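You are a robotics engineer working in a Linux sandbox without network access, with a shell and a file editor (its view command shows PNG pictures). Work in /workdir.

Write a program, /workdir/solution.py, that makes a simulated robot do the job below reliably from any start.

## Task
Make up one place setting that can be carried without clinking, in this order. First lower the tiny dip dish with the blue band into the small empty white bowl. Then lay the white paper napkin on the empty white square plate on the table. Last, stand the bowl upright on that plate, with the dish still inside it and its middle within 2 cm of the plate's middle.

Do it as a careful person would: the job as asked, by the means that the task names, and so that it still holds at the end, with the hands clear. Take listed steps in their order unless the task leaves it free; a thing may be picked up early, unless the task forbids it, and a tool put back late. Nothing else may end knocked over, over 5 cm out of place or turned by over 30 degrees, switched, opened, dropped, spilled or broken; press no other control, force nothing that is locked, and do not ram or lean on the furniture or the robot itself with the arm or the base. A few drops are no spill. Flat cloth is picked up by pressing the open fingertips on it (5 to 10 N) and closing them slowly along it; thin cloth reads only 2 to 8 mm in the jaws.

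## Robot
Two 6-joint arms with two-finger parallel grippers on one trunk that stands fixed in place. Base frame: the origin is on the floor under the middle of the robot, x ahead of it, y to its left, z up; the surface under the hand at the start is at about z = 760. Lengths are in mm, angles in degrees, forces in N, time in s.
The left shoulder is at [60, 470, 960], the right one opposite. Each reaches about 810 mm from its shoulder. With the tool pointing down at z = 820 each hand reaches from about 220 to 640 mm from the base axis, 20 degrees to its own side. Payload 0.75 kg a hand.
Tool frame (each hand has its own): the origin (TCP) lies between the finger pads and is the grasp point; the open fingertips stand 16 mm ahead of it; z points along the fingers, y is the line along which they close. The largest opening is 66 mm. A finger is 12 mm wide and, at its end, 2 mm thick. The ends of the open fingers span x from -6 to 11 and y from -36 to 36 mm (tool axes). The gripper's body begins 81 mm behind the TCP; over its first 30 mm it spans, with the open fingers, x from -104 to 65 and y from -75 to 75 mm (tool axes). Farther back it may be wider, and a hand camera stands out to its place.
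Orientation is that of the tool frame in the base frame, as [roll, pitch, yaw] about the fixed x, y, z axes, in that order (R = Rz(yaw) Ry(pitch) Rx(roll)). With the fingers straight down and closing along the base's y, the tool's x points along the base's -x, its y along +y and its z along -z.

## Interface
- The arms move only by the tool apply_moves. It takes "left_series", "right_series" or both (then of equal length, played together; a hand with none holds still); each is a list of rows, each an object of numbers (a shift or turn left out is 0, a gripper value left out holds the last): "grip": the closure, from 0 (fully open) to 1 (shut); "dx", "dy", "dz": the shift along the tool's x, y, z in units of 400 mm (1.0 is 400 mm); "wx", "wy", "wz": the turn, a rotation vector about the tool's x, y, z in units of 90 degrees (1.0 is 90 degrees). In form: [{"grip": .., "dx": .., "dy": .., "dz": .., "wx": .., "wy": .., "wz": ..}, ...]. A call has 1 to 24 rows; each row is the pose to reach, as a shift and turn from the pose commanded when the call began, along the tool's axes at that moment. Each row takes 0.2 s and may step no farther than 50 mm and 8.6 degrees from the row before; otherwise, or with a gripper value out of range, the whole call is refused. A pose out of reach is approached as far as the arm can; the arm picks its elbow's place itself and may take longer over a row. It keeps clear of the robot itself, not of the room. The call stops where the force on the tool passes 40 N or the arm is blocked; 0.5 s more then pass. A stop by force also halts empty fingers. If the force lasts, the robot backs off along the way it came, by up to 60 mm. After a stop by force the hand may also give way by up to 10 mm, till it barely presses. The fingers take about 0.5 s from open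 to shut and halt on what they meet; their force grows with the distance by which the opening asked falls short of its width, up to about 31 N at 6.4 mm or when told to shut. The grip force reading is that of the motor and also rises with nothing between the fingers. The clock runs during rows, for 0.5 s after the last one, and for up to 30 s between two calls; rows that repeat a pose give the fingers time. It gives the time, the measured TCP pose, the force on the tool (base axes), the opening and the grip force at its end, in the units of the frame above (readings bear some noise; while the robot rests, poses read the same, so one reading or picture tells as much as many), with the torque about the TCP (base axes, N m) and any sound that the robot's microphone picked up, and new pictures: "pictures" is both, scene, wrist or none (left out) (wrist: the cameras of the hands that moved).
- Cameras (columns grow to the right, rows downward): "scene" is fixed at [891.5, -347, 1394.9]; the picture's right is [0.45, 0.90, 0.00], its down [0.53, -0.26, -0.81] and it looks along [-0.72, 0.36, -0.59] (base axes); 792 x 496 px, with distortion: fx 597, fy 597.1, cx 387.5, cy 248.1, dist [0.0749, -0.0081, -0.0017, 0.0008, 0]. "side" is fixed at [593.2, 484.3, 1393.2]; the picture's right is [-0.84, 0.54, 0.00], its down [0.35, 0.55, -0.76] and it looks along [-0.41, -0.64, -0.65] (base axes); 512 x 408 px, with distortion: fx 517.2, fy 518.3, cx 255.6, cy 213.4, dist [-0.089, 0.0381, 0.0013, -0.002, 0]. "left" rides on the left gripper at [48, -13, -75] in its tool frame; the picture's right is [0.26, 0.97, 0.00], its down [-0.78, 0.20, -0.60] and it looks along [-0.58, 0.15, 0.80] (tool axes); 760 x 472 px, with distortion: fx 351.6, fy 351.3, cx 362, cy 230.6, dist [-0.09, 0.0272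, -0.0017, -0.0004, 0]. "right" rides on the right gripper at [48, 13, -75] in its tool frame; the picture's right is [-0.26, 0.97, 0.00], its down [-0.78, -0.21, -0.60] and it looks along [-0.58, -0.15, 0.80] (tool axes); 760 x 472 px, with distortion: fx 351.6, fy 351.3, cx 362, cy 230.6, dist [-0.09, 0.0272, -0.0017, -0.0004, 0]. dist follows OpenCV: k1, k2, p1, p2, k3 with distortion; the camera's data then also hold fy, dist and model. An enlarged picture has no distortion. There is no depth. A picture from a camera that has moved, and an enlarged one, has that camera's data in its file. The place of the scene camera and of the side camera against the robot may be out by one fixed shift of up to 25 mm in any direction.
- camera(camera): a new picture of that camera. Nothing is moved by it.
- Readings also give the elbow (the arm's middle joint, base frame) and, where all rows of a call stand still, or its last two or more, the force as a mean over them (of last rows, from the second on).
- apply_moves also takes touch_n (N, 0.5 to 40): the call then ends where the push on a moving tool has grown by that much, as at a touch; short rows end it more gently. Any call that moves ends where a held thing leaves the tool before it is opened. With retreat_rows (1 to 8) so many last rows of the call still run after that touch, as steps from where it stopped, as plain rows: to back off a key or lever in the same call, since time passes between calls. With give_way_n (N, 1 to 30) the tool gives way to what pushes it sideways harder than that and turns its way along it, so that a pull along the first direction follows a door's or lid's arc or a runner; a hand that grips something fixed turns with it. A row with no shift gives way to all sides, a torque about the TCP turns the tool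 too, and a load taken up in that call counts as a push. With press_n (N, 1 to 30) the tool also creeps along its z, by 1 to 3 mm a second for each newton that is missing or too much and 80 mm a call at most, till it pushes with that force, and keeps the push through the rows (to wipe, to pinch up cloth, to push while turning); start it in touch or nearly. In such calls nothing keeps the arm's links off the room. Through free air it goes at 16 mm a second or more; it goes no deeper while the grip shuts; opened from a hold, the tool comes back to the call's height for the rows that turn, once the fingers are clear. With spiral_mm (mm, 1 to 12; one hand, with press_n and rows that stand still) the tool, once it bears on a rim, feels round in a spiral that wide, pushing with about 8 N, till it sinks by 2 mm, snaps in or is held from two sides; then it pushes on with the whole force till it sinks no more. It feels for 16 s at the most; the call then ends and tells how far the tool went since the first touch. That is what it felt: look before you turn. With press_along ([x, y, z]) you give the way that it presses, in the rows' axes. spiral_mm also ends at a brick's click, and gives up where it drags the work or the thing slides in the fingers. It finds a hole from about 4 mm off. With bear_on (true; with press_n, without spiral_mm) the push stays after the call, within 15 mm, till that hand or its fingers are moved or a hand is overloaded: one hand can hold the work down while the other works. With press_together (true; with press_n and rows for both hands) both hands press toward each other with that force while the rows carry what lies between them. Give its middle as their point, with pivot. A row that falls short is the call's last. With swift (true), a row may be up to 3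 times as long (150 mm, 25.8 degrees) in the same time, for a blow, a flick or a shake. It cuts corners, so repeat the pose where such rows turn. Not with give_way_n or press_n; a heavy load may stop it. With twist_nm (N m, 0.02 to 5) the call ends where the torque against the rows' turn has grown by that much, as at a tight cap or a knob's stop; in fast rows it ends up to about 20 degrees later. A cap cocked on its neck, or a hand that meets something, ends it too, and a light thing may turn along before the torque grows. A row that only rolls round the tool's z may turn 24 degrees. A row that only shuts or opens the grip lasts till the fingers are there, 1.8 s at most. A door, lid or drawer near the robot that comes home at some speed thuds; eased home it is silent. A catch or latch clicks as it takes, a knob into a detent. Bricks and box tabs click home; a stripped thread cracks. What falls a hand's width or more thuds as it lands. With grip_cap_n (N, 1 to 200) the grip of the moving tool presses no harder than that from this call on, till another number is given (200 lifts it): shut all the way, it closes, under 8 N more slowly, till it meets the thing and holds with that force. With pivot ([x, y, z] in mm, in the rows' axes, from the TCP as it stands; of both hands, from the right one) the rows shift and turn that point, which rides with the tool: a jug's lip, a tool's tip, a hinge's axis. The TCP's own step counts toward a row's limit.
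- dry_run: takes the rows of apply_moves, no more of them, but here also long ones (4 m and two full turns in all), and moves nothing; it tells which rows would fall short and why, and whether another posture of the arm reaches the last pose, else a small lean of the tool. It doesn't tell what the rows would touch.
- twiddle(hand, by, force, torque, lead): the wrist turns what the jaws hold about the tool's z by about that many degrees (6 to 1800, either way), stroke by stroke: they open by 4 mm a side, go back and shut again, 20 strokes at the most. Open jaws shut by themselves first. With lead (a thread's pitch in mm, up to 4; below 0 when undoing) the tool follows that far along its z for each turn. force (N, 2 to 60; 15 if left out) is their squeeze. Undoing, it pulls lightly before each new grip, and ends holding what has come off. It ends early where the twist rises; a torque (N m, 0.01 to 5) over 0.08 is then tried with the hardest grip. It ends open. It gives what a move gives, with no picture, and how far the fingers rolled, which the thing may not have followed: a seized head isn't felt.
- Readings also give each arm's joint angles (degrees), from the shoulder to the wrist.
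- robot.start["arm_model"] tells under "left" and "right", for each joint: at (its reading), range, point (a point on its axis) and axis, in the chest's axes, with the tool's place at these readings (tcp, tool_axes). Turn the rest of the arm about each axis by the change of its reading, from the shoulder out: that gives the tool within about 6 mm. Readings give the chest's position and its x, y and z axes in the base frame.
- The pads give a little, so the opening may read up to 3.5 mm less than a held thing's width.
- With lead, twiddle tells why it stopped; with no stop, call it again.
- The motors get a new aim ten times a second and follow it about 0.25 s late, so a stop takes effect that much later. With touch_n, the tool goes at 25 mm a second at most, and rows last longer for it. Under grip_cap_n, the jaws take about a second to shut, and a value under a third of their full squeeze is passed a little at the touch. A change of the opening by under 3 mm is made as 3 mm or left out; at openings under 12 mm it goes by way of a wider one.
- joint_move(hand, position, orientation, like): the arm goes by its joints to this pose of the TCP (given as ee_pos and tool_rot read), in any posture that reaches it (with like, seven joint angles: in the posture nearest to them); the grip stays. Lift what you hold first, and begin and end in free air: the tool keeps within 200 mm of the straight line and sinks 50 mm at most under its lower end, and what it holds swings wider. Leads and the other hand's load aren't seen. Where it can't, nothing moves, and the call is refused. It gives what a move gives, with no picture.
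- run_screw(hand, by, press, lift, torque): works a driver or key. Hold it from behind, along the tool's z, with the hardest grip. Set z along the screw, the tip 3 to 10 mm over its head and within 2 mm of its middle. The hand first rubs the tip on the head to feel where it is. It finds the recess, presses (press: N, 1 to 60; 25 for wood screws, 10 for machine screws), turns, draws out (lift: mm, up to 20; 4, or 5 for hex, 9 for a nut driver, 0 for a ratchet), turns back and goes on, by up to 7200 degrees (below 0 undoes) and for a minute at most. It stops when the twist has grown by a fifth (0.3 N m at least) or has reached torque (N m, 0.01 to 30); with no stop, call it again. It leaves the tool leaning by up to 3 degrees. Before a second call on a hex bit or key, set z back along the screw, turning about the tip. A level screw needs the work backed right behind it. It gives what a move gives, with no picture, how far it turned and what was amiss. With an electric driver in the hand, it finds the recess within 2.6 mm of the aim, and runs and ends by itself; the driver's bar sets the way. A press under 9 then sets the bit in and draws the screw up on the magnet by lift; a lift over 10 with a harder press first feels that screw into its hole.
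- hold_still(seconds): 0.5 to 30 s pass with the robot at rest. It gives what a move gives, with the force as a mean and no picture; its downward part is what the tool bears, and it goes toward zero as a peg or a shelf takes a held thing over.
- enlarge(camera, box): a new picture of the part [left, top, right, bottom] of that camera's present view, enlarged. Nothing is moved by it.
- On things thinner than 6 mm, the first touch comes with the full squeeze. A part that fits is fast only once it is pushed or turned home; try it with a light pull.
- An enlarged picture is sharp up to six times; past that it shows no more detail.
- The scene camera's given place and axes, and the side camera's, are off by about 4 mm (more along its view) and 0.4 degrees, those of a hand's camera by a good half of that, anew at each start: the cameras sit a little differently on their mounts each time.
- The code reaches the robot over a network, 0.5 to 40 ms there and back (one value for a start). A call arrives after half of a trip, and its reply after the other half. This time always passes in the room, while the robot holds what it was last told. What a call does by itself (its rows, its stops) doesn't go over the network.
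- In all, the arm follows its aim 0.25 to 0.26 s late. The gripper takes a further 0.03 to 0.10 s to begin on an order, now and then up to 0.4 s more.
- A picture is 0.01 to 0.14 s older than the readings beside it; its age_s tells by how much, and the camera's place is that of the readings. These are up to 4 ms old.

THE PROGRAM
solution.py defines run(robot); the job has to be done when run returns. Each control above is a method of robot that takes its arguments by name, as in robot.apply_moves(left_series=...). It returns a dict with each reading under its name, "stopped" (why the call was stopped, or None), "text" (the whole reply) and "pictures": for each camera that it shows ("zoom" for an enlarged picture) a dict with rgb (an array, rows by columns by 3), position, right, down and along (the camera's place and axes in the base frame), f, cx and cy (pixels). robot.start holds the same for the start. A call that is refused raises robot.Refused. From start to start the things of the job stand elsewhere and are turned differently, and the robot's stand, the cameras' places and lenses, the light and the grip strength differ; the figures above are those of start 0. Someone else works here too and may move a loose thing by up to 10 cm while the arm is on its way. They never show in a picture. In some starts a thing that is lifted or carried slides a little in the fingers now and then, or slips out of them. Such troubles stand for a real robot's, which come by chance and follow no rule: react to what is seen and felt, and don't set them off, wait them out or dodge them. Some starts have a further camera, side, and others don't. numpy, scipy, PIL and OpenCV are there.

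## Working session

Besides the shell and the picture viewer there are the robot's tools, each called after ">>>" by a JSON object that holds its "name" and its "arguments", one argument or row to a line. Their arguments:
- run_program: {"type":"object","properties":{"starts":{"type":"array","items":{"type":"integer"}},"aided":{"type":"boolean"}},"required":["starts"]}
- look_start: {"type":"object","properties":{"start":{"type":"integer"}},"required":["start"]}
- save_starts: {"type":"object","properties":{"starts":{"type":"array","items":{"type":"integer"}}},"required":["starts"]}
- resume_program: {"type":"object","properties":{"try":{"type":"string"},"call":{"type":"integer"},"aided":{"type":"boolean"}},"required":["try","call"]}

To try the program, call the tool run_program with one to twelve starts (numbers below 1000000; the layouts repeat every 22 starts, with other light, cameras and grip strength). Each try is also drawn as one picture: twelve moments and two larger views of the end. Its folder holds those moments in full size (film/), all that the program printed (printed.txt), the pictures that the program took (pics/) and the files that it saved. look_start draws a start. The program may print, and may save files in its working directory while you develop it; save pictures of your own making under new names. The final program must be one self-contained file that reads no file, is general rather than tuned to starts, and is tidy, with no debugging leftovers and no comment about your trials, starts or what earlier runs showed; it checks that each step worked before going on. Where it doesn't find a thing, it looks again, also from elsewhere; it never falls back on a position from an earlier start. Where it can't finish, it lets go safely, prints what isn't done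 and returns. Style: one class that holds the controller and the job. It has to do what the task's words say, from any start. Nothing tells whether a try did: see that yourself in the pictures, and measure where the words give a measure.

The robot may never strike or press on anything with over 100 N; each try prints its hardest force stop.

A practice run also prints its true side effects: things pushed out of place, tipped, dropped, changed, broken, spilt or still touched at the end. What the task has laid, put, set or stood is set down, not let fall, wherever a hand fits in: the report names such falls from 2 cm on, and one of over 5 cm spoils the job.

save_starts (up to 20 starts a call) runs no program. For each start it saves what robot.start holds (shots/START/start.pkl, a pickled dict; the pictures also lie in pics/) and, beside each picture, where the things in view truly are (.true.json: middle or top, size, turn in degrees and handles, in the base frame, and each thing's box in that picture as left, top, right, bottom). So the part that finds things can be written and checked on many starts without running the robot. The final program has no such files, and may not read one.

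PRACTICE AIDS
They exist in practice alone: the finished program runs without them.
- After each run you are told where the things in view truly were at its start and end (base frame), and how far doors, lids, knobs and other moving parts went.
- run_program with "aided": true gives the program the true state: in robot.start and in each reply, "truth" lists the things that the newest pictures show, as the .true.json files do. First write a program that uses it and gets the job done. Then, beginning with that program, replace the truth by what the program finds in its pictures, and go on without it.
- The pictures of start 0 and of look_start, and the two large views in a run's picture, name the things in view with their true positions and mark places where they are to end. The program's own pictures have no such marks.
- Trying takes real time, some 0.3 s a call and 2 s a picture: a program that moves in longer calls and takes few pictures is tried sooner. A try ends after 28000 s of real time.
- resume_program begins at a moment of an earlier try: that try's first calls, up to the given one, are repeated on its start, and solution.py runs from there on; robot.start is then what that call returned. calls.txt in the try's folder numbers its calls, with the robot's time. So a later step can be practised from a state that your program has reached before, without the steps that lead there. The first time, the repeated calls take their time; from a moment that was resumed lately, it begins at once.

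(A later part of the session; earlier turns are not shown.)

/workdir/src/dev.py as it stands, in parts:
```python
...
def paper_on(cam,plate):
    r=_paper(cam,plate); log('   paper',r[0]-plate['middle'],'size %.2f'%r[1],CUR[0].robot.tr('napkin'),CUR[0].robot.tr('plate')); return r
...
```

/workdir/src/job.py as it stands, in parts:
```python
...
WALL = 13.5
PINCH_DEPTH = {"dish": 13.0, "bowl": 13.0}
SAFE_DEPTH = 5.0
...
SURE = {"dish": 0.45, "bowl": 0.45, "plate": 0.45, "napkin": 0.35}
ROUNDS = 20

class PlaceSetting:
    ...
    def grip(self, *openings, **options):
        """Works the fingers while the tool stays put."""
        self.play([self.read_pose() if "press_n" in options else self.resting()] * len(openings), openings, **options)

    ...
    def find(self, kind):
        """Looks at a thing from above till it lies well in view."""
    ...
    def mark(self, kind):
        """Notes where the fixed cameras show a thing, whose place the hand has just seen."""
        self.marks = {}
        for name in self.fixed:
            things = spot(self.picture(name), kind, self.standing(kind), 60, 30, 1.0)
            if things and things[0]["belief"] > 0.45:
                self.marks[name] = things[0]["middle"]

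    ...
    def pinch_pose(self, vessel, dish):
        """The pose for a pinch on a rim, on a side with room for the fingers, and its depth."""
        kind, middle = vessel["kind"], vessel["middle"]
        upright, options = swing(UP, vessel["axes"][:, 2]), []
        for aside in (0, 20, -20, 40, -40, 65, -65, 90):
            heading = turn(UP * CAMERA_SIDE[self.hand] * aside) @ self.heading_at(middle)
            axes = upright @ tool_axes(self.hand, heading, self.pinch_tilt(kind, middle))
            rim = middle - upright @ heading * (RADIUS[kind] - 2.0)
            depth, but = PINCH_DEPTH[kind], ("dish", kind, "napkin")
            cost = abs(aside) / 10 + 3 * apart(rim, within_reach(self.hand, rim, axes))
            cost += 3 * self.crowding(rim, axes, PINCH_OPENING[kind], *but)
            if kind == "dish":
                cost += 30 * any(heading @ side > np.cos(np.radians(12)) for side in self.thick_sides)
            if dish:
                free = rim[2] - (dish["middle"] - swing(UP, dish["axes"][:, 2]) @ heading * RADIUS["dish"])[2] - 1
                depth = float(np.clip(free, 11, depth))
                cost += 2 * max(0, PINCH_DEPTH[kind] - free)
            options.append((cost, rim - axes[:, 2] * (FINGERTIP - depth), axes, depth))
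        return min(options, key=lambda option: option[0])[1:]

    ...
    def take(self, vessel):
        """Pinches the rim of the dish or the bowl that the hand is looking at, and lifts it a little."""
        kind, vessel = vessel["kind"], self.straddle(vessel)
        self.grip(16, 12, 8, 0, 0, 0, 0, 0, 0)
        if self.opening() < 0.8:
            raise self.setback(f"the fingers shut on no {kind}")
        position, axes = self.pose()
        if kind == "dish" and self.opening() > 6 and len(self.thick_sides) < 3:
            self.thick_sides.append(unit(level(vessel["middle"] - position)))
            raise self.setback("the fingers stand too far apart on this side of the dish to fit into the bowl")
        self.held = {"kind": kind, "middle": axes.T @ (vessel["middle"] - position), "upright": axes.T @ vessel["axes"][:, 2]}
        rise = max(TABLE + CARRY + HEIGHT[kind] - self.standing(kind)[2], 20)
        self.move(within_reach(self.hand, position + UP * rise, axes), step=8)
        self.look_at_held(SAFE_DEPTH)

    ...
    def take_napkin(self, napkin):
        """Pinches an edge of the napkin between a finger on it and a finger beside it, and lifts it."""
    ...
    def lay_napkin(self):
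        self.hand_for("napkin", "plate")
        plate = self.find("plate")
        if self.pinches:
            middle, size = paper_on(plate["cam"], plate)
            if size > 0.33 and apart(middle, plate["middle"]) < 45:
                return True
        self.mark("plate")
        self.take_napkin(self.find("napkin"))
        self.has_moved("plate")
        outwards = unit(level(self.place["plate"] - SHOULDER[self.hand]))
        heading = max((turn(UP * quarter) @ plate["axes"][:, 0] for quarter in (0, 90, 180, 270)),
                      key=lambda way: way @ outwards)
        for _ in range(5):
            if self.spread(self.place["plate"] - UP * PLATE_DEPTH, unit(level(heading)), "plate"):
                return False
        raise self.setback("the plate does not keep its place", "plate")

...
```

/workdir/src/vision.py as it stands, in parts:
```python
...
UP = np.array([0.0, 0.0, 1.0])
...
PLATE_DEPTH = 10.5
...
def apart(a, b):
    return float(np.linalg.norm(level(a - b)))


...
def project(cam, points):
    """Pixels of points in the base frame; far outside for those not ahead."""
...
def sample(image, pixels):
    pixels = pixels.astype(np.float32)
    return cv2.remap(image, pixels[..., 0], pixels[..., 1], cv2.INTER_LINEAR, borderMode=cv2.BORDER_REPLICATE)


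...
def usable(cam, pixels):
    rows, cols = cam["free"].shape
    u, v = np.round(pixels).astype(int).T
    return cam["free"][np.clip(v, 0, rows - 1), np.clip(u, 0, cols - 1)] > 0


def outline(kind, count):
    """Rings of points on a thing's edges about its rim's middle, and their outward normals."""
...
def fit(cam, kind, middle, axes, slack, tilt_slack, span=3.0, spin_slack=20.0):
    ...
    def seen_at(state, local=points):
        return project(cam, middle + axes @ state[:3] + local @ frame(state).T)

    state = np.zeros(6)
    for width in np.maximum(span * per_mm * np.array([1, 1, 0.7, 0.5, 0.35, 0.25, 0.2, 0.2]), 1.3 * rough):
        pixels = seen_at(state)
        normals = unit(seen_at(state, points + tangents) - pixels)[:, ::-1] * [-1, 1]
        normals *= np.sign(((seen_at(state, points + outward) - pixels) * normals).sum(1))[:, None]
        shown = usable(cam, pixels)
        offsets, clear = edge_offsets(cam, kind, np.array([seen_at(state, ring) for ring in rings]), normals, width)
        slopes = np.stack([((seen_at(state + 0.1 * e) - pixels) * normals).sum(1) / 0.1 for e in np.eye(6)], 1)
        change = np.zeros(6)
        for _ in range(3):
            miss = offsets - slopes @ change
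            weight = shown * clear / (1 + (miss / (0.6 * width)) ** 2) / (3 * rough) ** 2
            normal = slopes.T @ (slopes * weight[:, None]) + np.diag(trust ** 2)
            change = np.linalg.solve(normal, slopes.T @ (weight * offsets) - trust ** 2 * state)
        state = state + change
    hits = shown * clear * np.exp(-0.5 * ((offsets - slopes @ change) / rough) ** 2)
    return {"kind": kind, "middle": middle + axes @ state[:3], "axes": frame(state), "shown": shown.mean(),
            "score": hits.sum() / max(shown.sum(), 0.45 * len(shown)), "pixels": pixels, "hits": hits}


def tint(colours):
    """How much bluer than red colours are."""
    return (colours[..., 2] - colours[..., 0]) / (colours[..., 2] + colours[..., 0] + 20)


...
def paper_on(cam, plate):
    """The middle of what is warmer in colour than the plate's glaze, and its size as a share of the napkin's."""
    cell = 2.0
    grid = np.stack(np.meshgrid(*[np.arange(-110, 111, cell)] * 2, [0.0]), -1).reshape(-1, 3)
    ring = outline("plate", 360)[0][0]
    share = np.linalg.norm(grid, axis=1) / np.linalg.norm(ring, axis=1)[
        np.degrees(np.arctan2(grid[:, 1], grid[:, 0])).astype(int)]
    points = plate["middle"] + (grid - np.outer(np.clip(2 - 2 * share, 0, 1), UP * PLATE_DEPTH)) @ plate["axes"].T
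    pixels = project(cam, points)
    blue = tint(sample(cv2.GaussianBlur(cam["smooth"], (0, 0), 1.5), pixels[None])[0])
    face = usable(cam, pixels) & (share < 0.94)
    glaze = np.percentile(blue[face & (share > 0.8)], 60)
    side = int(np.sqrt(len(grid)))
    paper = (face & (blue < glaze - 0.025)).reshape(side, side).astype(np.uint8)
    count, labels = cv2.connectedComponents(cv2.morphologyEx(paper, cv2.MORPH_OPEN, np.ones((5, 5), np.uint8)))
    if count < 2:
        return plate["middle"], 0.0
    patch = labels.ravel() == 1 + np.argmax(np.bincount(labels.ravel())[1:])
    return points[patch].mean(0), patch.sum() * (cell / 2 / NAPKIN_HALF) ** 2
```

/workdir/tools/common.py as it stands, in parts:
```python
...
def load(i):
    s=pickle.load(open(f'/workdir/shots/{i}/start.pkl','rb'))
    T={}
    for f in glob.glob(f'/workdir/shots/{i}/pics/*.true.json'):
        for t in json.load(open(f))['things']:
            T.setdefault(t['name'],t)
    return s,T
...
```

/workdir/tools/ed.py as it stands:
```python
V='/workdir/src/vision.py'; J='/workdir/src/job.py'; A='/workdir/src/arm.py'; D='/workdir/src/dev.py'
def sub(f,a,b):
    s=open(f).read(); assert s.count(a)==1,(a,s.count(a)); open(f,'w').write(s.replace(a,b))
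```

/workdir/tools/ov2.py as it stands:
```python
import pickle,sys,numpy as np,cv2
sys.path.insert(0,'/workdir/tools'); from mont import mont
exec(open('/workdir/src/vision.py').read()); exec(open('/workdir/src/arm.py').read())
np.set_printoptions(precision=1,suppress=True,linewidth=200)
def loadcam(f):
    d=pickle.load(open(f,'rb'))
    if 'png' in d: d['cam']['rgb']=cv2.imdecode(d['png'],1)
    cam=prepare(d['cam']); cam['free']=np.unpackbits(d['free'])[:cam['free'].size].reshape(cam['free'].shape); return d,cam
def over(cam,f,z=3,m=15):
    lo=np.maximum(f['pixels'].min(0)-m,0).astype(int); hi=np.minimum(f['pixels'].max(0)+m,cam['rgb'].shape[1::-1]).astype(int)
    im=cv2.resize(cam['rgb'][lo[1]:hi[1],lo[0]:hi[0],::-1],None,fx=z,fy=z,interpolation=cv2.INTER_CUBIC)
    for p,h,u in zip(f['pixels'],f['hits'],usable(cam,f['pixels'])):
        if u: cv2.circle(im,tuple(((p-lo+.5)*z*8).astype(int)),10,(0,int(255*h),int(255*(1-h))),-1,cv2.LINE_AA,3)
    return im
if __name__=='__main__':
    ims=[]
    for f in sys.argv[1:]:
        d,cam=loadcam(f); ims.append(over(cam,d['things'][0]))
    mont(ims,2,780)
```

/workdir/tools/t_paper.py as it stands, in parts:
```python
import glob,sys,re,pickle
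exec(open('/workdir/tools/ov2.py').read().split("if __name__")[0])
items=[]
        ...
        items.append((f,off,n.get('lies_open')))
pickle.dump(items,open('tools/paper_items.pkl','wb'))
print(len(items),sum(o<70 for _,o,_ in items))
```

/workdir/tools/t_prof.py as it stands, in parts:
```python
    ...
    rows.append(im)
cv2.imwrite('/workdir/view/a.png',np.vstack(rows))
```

```bash
cd /workdir && cat > tools/t_paper2.py <<'E'
import glob,sys,re,pickle
exec(open('/workdir/tools/ov2.py').read().split("if __name__")[0])
items=pickle.load(open('tools/paper_items.pkl','rb'))
def maps(cam,plate):
    cell = 2.0
    grid = np.stack(np.meshgrid(*[np.arange(-110, 111, cell)] * 2, [0.0]), -1).reshape(-1, 3)
    ring = outline("plate", 360)[0][0]
    share = np.linalg.norm(grid, axis=1) / np.linalg.norm(ring, axis=1)[np.degrees(np.arctan2(grid[:, 1], grid[:, 0])).astype(int)]
    points = plate["middle"] + (grid - np.outer(np.clip(2 - 2 * share, 0, 1), UP * PLATE_DEPTH)) @ plate["axes"].T
    pixels = project(cam, points)
    col=sample(cv2.GaussianBlur(cam["smooth"], (0, 0), 1.5), pixels[None])[0]
    return col,usable(cam,pixels),share,points
out=[]
for f,off,op in items:
    d,cam=loadcam(f); pl=d['things'][0]
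    col,us,share,points=maps(cam,pl)
    out.append(dict(f=f,off=off,op=op,col=col,us=us,share=share,points=points,mid=pl['middle'],old=paper_on(cam,pl),T=d['truth']))
pickle.dump(out,open('tools/paper_maps.pkl','wb'))
ims=[]
for o in out:
    b=tint(o['col']); face=o['us']&(o['share']<0.94); g=np.percentile(b[face&(o['share']>0.8)],60)
    im=np.clip(128+(b-g)*-2000,0,255)*face; im=cv2.cvtColor(im.reshape(111,111).astype(np.uint8),cv2.COLOR_GRAY2BGR)
    cv2.putText(im,'%.2f'%o['old'][1],(0,10),0,0.4,(0,255,0) if o['off']<70 else (0,0,255)); ims.append(im)
while len(ims)%12: ims.append(ims[0]*0)
cv2.imwrite('view/a.png',np.vstack([np.hstack(ims[i:i+12]) for i in range(0,len(ims),12)]))
E
python3 tools/t_paper2.py
```

```text
(no output)
```

View /workdir/view/a.png

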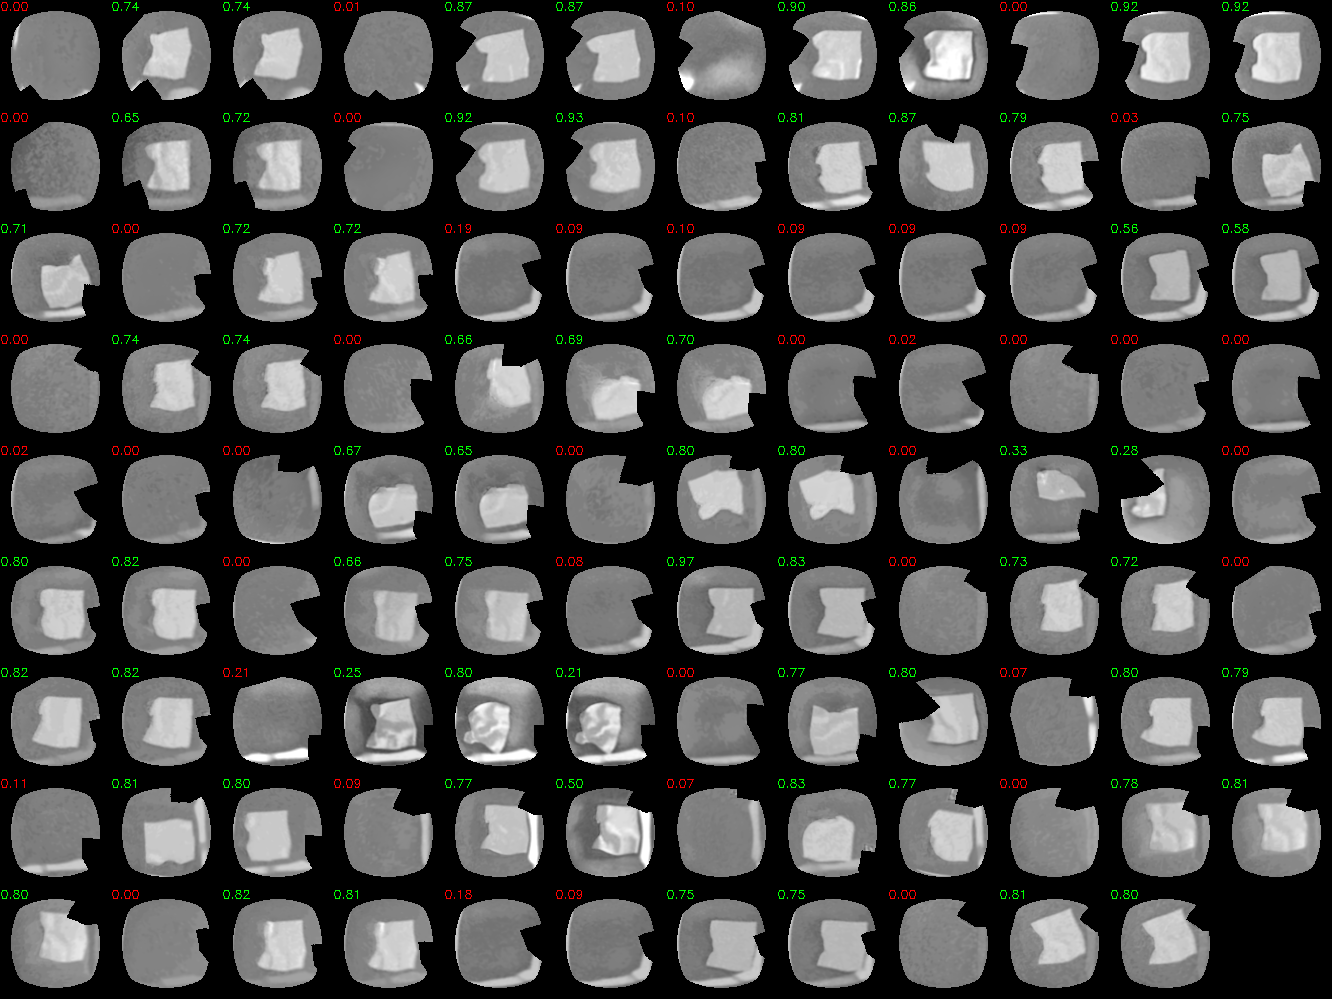

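```bash
cd /workdir && cat > tools/t_paper3.py <<'E'
import pickle,numpy as np,cv2,itertools
exec(open('/workdir/src/vision.py').read())
out=pickle.load(open('tools/paper_maps.pkl','rb'))
def ev(o,smax,lo,pc,th):
    b=tint(o['col']); face=o['us']&(o['share']<0.94); g=np.percentile(b[face&(o['share']>lo)],pc)
    paper=(face&(o['share']<smax)&(b<g-th)).reshape(111,111).astype(np.uint8)
    n,l=cv2.connectedComponents(cv2.morphologyEx(paper,cv2.MORPH_OPEN,np.ones((9,9),np.uint8)))
    if n<2: return 0,0
    p=l.ravel()==1+np.argmax(np.bincount(l.ravel())[1:])
    return p.sum()*(1/48.5)**2, apart(o['points'][p].mean(0),o['mid'])
for smax,lo,pc,th in itertools.product((0.7,0.8,0.94),(0,0.55),(70,80,90),(0.02,0.025,0.03)):
    r=np.array([ev(o,smax,lo,pc,th) for o in out]); on=np.array([o['off']<70 for o in out])
    print(smax,lo,pc,th,'on',np.sort(r[on,0])[:6].round(2),'maxoff %.0f'%r[on,1].max(),'empty',np.sort(r[~on,0])[-4:].round(2))
E
python3 tools/t_paper3.py
```

```text
0.7 0 70 0.02 on [0.27 0.41 0.54 0.64 0.67 0.67] maxoff 29 empty [0.   0.   0.   0.23]
0.7 0 70 0.025 on [0.25 0.27 0.3  0.36 0.38 0.44] maxoff 37 empty [0.   0.   0.   0.11]
0.7 0 70 0.03 on [0.   0.   0.   0.   0.05 0.05] maxoff 44 empty [0. 0. 0. 0.]
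0.7 0 80 0.02 on [0.28 0.43 0.65 0.67 0.67 0.69] maxoff 30 empty [0.   0.   0.   0.26]
0.7 0 80 0.025 on [0.26 0.4  0.62 0.63 0.64 0.64] maxoff 29 empty [0.   0.   0.   0.12]
0.7 0 80 0.03 on [0.14 0.18 0.2  0.22 0.33 0.45] maxoff 43 empty [0. 0. 0. 0.]
0.7 0 90 0.02 on [0.28 0.44 0.68 0.69 0.69 0.7 ] maxoff 30 empty [0.   0.   0.   0.34]
0.7 0 90 0.025 on [0.27 0.41 0.64 0.65 0.65 0.65] maxoff 29 empty [0.   0.   0.   0.16]
0.7 0 90 0.03 on [0.25 0.27 0.35 0.38 0.61 0.61] maxoff 40 empty [0. 0. 0. 0.]
0.7 0.55 70 0.02 on [0.28 0.43 0.65 0.67 0.67 0.68] maxoff 30 empty [0.   0.   0.   0.19]
0.7 0.55 70 0.025 on [0.26 0.4  0.61 0.62 0.63 0.63] maxoff 30 empty [0.   0.   0.   0.07]
0.7 0.55 70 0.03 on [0.   0.   0.   0.04 0.13 0.16] maxoff 49 empty [0. 0. 0. 0.]
0.7 0.55 80 0.02 on [0.28 0.43 0.68 0.68 0.69 0.69] maxoff 30 empty [0.   0.   0.   0.22]
0.7 0.55 80 0.025 on [0.27 0.41 0.63 0.64 0.64 0.64] maxoff 29 empty [0.   0.   0.   0.11]
0.7 0.55 80 0.03 on [0.11 0.19 0.25 0.26 0.26 0.35] maxoff 41 empty [0. 0. 0. 0.]
0.7 0.55 90 0.02 on [0.28 0.45 0.68 0.69 0.7  0.72] maxoff 30 empty [0.   0.   0.   0.28]
0.7 0.55 90 0.025 on [0.27 0.42 0.65 0.65 0.66 0.66] maxoff 29 empty [0.   0.   0.   0.14]
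0.7 0.55 90 0.03 on [0.25 0.36 0.37 0.39 0.6  0.61] maxoff 37 empty [0. 0. 0. 0.]
0.8 0 70 0.02 on [0.27 0.41 0.54 0.64 0.67 0.67] maxoff 29 empty [0.   0.   0.   0.23]
0.8 0 70 0.025 on [0.25 0.27 0.3  0.36 0.38 0.44] maxoff 37 empty [0.   0.   0.   0.11]
0.8 0 70 0.03 on [0.   0.   0.   0.   0.05 0.05] maxoff 44 empty [0. 0. 0. 0.]
0.8 0 80 0.02 on [0.28 0.43 0.67 0.67 0.69 0.69] maxoff 30 empty [0.   0.   0.   0.26]
0.8 0 80 0.025 on [0.26 0.4  0.62 0.64 0.64 0.64] maxoff 29 empty [0.   0.   0.   0.12]
0.8 0 80 0.03 on [0.14 0.18 0.2  0.22 0.33 0.45] maxoff 43 empty [0. 0. 0. 0.]
0.8 0 90 0.02 on [0.28 0.44 0.68 0.69 0.7  0.71] maxoff 30 empty [0.   0.   0.   0.34]
0.8 0 90 0.025 on [0.27 0.41 0.64 0.65 0.65 0.66] maxoff 29 empty [0.   0.   0.   0.16]
0.8 0 90 0.03 on [0.25 0.27 0.35 0.38 0.61 0.61] maxoff 40 empty [0. 0. 0. 0.]
0.8 0.55 70 0.02 on [0.28 0.43 0.66 0.67 0.68 0.68] maxoff 30 empty [0.   0.   0.   0.19]
0.8 0.55 70 0.025 on [0.26 0.4  0.61 0.62 0.63 0.63] maxoff 30 empty [0.   0.   0.   0.07]
0.8 0.55 70 0.03 on [0.   0.   0.   0.04 0.13 0.16] maxoff 49 empty [0. 0. 0. 0.]
0.8 0.55 80 0.02 on [0.28 0.43 0.68 0.69 0.69 0.7 ] maxoff 30 empty [0.   0.   0.   0.22]
0.8 0.55 80 0.025 on [0.27 0.41 0.64 0.64 0.64 0.65] maxoff 29 empty [0.   0.   0.   0.11]
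0.8 0.55 80 0.03 on [0.11 0.19 0.25 0.26 0.26 0.35] maxoff 41 empty [0. 0. 0. 0.]
0.8 0.55 90 0.02 on [0.28 0.45 0.68 0.69 0.7  0.72] maxoff 30 empty [0.   0.   0.   0.28]
0.8 0.55 90 0.025 on [0.27 0.42 0.65 0.65 0.66 0.66] maxoff 29 empty [0.   0.   0.   0.14]
0.8 0.55 90 0.03 on [0.25 0.36 0.37 0.39 0.6  0.61] maxoff 37 empty [0. 0. 0. 0.]
0.94 0 70 0.02 on [0.27 0.41 0.54 0.64 0.67 0.67] maxoff 30 empty [0.1  0.11 0.11 0.23]
0.94 0 70 0.025 on [0.25 0.27 0.3  0.36 0.38 0.44] maxoff 37 empty [0.08 0.08 0.08 0.11]
0.94 0 70 0.03 on [0.   0.   0.   0.05 0.05 0.08] maxoff 84 empty [0.   0.03 0.06 0.07]
0.94 0 80 0.02 on [0.28 0.43 0.67 0.67 0.69 0.69] maxoff 30 empty [0.1  0.11 0.11 0.26]
0.94 0 80 0.025 on [0.26 0.4  0.62 0.64 0.64 0.64] maxoff 29 empty [0.08 0.08 0.08 0.12]
0.94 0 80 0.03 on [0.14 0.18 0.2  0.22 0.33 0.45] maxoff 43 empty [0.03 0.03 0.06 0.07]
0.94 0 90 0.02 on [0.33 0.44 0.68 0.69 0.7  0.71] maxoff 72 empty [0.11 0.11 0.11 0.34]
0.94 0 90 0.025 on [0.27 0.41 0.64 0.65 0.65 0.66] maxoff 30 empty [0.08 0.09 0.09 0.16]
0.94 0 90 0.03 on [0.25 0.27 0.35 0.38 0.61 0.61] maxoff 40 empty [0.03 0.07 0.07 0.07]
0.94 0.55 70 0.02 on [0.28 0.43 0.66 0.67 0.68 0.68] maxoff 30 empty [0.09 0.11 0.11 0.19]
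0.94 0.55 70 0.025 on [0.26 0.4  0.61 0.62 0.63 0.63] maxoff 30 empty [0.07 0.08 0.08 0.08]
0.94 0.55 70 0.03 on [0.   0.   0.04 0.08 0.13 0.16] maxoff 84 empty [0.   0.03 0.06 0.06]
0.94 0.55 80 0.02 on [0.31 0.43 0.68 0.69 0.69 0.7 ] maxoff 72 empty [0.1  0.11 0.11 0.22]
0.94 0.55 80 0.025 on [0.27 0.41 0.64 0.64 0.64 0.65] maxoff 29 empty [0.08 0.08 0.08 0.11]
0.94 0.55 80 0.03 on [0.11 0.19 0.25 0.26 0.26 0.35] maxoff 41 empty [0.03 0.03 0.07 0.07]
0.94 0.55 90 0.02 on [0.35 0.45 0.68 0.69 0.7  0.72] maxoff 71 empty [0.11 0.11 0.11 0.28]
0.94 0.55 90 0.025 on [0.27 0.42 0.65 0.65 0.66 0.66] maxoff 29 empty [0.08 0.09 0.09 0.14]
0.94 0.55 90 0.03 on [0.25 0.36 0.37 0.39 0.6  0.61] maxoff 37 empty [0.05 0.07 0.07 0.08]
```

```bash
cd /workdir && cp src/job.py src/job_v4.py && cp src/vision.py src/vision_v4.py && cat > /tmp/e.py <<'E'
exec(open('/workdir/tools/ed.py').read())
sub(V,'''    face = usable(cam, pixels) & (share < 0.94)
    glaze = np.percentile(blue[face & (share > 0.8)], 60)
    side = int(np.sqrt(len(grid)))
    paper = (face & (blue < glaze - 0.025)).reshape(side, side).astype(np.uint8)
    count, labels = cv2.connectedComponents(cv2.morphologyEx(paper, cv2.MORPH_OPEN, np.ones((5, 5), np.uint8)))
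''','''    shown = usable(cam, pixels)
    glaze = np.percentile(blue[shown & (share > 0.55) & (share < 0.94)], 85)
    side = int(np.sqrt(len(grid)))
    # The rim is left out, for its gleams are as warm as paper.
    paper = (shown & (share < 0.8) & (blue < glaze - 0.022)).reshape(side, side).astype(np.uint8)
    count, labels = cv2.connectedComponents(cv2.morphologyEx(paper, cv2.MORPH_OPEN, np.ones((9, 9), np.uint8)))
''')
sub(J,'''            if size > 0.33 and apart(middle, plate["middle"]) < 45:
                return True
        self.mark("plate")
        self.take_napkin(self.find("napkin"))
''','''            if size > 0.27 and apart(middle, plate["middle"]) < 45:
                return True
        self.mark("plate")
        napkin = self.find("napkin")
        if self.pinches and apart(napkin["middle"], plate["middle"]) < 35:
            return True
        self.take_napkin(napkin)
''')
E
python3 /tmp/e.py; python3 tools/t_paper2.py; python3 - <<'E'
import pickle,numpy as np
out=pickle.load(open('/workdir/tools/paper_maps.pkl','rb'))
on=np.array([o['off']<70 for o in out]); s=np.array([o['old'][1] for o in out])
print(np.sort(s[on])[:8].round(2),np.sort(s[~on])[-5:].round(2))
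E
cat tools/wedge.py; python3 tools/wedge.py 'runs/0*' | tail -90
```

```text
[0.28 0.43 0.66 0.67 0.68 0.69 0.7  0.71] [0.   0.   0.   0.   0.19]
import sys,glob,pickle,re,numpy as np
rows=[]
for d in sorted(sum([glob.glob(a) for a in sys.argv[1:]],[])):
    try: L=open(d+'/log.txt').read().split('\n')
    except OSError: continue
    idx=[i for i,l in enumerate(L) if 'rim_in_fingers' in l and re.match(r'\s*\d+_[lr]_dish',L[i-1])]
    for a,b in zip(idx,idx[1:]):
        A=[float(x) for x in re.findall(r'-?[\d.]+',L[a])]; B=[float(x) for x in re.findall(r'-?[\d.]+',L[b])]
        if A[2]>15 and B[2]<15 and b-a<4:
            p=pickle.load(open(d+'/'+L[a-1].split()[0]+'.pkl','rb')); t=p['truth'].get('dip dish')
            if not t: continue
            h=p['pose'][0]-p['things'][0]['middle']
            az=(np.degrees(np.arctan2(h[1],h[0]))-t['yaw'])%360
            rows.append((round(az),A[1],B[1],B[2],round(np.degrees(np.arccos(-p['pose'][1][2,2]))),d[5:]))
for r in sorted(rows): print(r,end='  ' )
(5, 16.0, 12.0, 2.4, 19, '026_start3')  (6, 16.4, 15.6, 7.1, 19, '018_start3')  (7, 14.4, 7.6, 2.0, 19, '019_start3')  (11, 11.7, 10.8, 2.0, 13, '029_start18')  (23, 12.6, 16.6, 3.2, 14, '026_start11')  (25, 13.2, 11.1, 3.2, 20, '029_start21')  (49, 12.5, 13.3, 2.9, 17, '029_start20')  (51, 12.1, 14.2, 3.2, 14, '018_start11')  (51, 15.4, 12.2, 8.9, 13, '025_start7')  (56, 12.7, 13.0, 2.0, 13, '025_start11')  (64, 15.5, 11.6, 2.2, 13, '018_start11')  (74, 11.6, 9.6, 8.9, 14, '029_start7')  (80, 12.0, 5.5, 3.1, 13, '029_start1')  (81, 11.7, 10.4, 9.3, 19, '021_start7')  (85, 8.5, 11.6, 3.3, 14, '018_start8')  (86, 15.2, 2.9, 2.5, 20, '018_start8')  (95, 13.8, 6.8, 1.9, 13, '021_start8')  (98, 14.2, 10.6, 7.7, 17, '020_start1')  (99, 16.2, 15.5, 8.5, 13, '026_start12')  (100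, 14.3, 11.6, 3.4, 13, '029_start12')  (100, 15.2, 13.5, 8.6, 17, '026_start1')  (101, 14.7, 11.4, 3.5, 14, '025_start12')  (102, 14.4, 15.1, 8.3, 14, '026_start1')  (103, 14.2, 12.5, 2.5, 18, '029_start19')  (109, 12.4, 11.1, 1.9, 14, '018_start4')  (114, 14.8, 10.9, 2.0, 21, '019_start20')  (116, 12.0, 9.6, 3.4, 14, '020_start4')  (117, 14.1, 10.7, 2.3, 21, '018_start20')  (122, 13.4, 12.6, 2.2, 13, '029_start16')  (123, 13.5, 8.3, 2.6, 14, '025_start15')  (127, 14.2, 11.9, 3.8, 13, '029_start20')  (151, 13.8, 15.6, 2.3, 14, '018_start2')  (152, 12.8, 11.1, 2.9, 14, '019_start2')  (178, 13.5, 15.4, 2.9, 14, '021_start2')  (183, 14.8, 11.2, 2.2, 13, '021_start5')  (208, 14.9, 12.9, 2.1, 13, '020_start5')  (220, 12.8, 9.5, 3.2, 18, '018_start14')  (222, 12.1, 7.0, 3.2, 18, '017_start14')  (222, 12.3, 9.2, 3.2, 17, '029_start14')  (222, 14.5, 11.1, 3.2, 18, '019_start14')  (223, 12.5, 14.3, 3.2, 13, '014_start14')  (223, 13.8, 12.8, 3.2, 17, '026_start14')  (282, 15.9, 14.7, 3.1, 13, '026_start13')  (287, 13.7, 11.2, 2.4, 14, '025_start13')  (293, 13.5, 12.8, 2.2, 14, '017_start0')  (295, 15.0, 8.1, 2.2, 14, '014_start0')  (298, 15.4, 12.7, 2.2, 14, '026_start0')  (299, 14.4, 13.8, 2.9, 14, '020_start17')  (307, 13.6, 13.7, 2.0, 13, '019_start10')  (308, 14.3, 8.3, 3.1, 14, '021_start3')  (310, 13.1, 12.2, 3.2, 19, '025_start9')  (327, 12.9, 14.0, 2.4, 14, '019_start10')  (330, 13.1, 11.9, 2.0, 14, '025_start10')  (330, 13.9, 13.4, 2.0, 14, '026_start10')  (335, 13.0, 11.4, 8.3, 13, '021_start6')  (336, 12.2, 11.5, 3.5, 13, '029_start6')  (336, 13.2, 8.1, 8.5, 13, '021_start6')  (336, 13.4, 12.8, 8.5, 13, '025_start6')  (344, 13.3, 15.9, 3.2, 14, '025_start9')  (346, 12.6, 14.3, 3.2, 14, '019_start9')  (352, 13.6, 12.6, 2.9, 14, '018_start9')  
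```

```bash
cd /workdir && grep -n -B4 -A1 "SETBACK" runs/029_start7/log.txt | cut -c1-170; python3 - <<'E'
import pickle,re,numpy as np,glob
for d in sorted(glob.glob('/workdir/runs/02[5-9]*')):
    try: L=open(d+'/log.txt').read().split('\n')
    except OSError: continue
    for i,l in enumerate(L):
        if 'too far apart' in l or 'far apart' in l:
            j=max(k for k in range(i) if re.match(r'\s*\d+_[lr]_dish',L[k]))
            p=pickle.load(open(d+'/'+L[j].split()[0]+'.pkl','rb')); t=p['truth']['dip dish']
            h=p['pose'][0]-p['things'][0]['middle']
            print(d[-12:],'az',round((np.degrees(np.arctan2(h[1],h[0]))-t['yaw'])%360),'world',round(np.degrees(np.arctan2(h[1],h[0]))),L[i-1].strip(),t['centre'],t['yaw'])
E
```

```text
30-[30 t56] right take dish
31-   19_r_dish b0.93 s0.93 v0.74 [ 511.5 -109.9  785.9] lean 0.2 T:dish [ 512 -120  775] tilt 0
32-   20_r_dish b0.00 s0.90 v0.69 [ 511.3 -108.9  785.8] lean 0.1 T:dish [ 512 -120  775] tilt 0
33-    rim_in_fingers [ 2.9 13.6] w 23.9
34:!!!! SETBACK the fingers stand too far apart on this side of the dish to fit into the bowl ()
35-[36 t64] right recover 
--
43-   26_r_dish b0.94 s0.94 v0.50 [ 475.7 -151.6  787.2] lean 0.9 T:dish [ 477 -163  775] tilt 0
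44-   27_r_dish b0.92 s0.92 v0.72 [ 477.8 -152.9  787.4] lean 1.4 T:dish [ 477 -163  775] tilt 0
45-   28_r_dish b0.00 s0.92 v0.69 [ 477.6 -151.7  785.3] lean 0.1 T:dish [ 477 -163  775] tilt 0
46-    rim_in_fingers [ 1.8 10.9] w 23.8
47:!!!! SETBACK the fingers stand too far apart on this side of the dish to fit into the bowl ()
48-[54 t84] right recover 
--
55-[63 t94] right take dish
56-   34_r_dish b0.93 s0.93 v0.74 [ 482.1 -151.4  786.5] lean 1.3 T:dish [ 480 -160  775] tilt 0
57-   35_r_dish b0.00 s0.93 v0.69 [ 481.4 -150.4  785. ] lean 0.0 T:dish [ 480 -160  775] tilt 0
58-    rim_in_fingers [ 2.3 11.9] w 24.3
59:!!!! SETBACK the fingers stand too far apart on this side of the dish to fit into the bowl ()
60-[69 t104] right recover 
s/029_start7 az 50 world -172 rim_in_fingers [ 2.9 13.6] w 23.9 [512.0, -120.0, 775.0] 138.0
s/029_start7 az 21 world 160 rim_in_fingers [ 1.8 10.9] w 23.8 [477.0, -163.0, 775.0] 139.0
s/029_start7 az 356 world 141 rim_in_fingers [ 2.3 11.9] w 24.3 [480.0, -160.0, 775.0] 145.0
```

```bash
cd /workdir && cat > /tmp/e.py <<'E'
exec(open('/workdir/tools/ed.py').read())
sub(J,'''                cost += 30 * any(heading @ side > np.cos(np.radians(12)) for side in self.thick_sides)
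''','''                cost += sum(60 * max(heading @ side - 0.5, 0) for side in self.thick_sides)
''')
sub(J,'len(self.thick_sides) < 3','len(self.thick_sides) < 4')
sub(J,'self.grip(16, 12, 8, 0, 0, 0, 0, 0, 0)','self.grip(16, 12, 12, 8, 8, 8, 4.5, 4.5, 4.5, *[0] * 6)')
sub(J,'PINCH_DEPTH = {"dish": 13.0, "bowl": 13.0}','PINCH_DEPTH = {"dish": 13.0, "bowl": 12.0}')
sub(J,'ROUNDS = 20','ROUNDS = 24')
E
python3 /tmp/e.py; tools/mk
```

```text
(no output)
```

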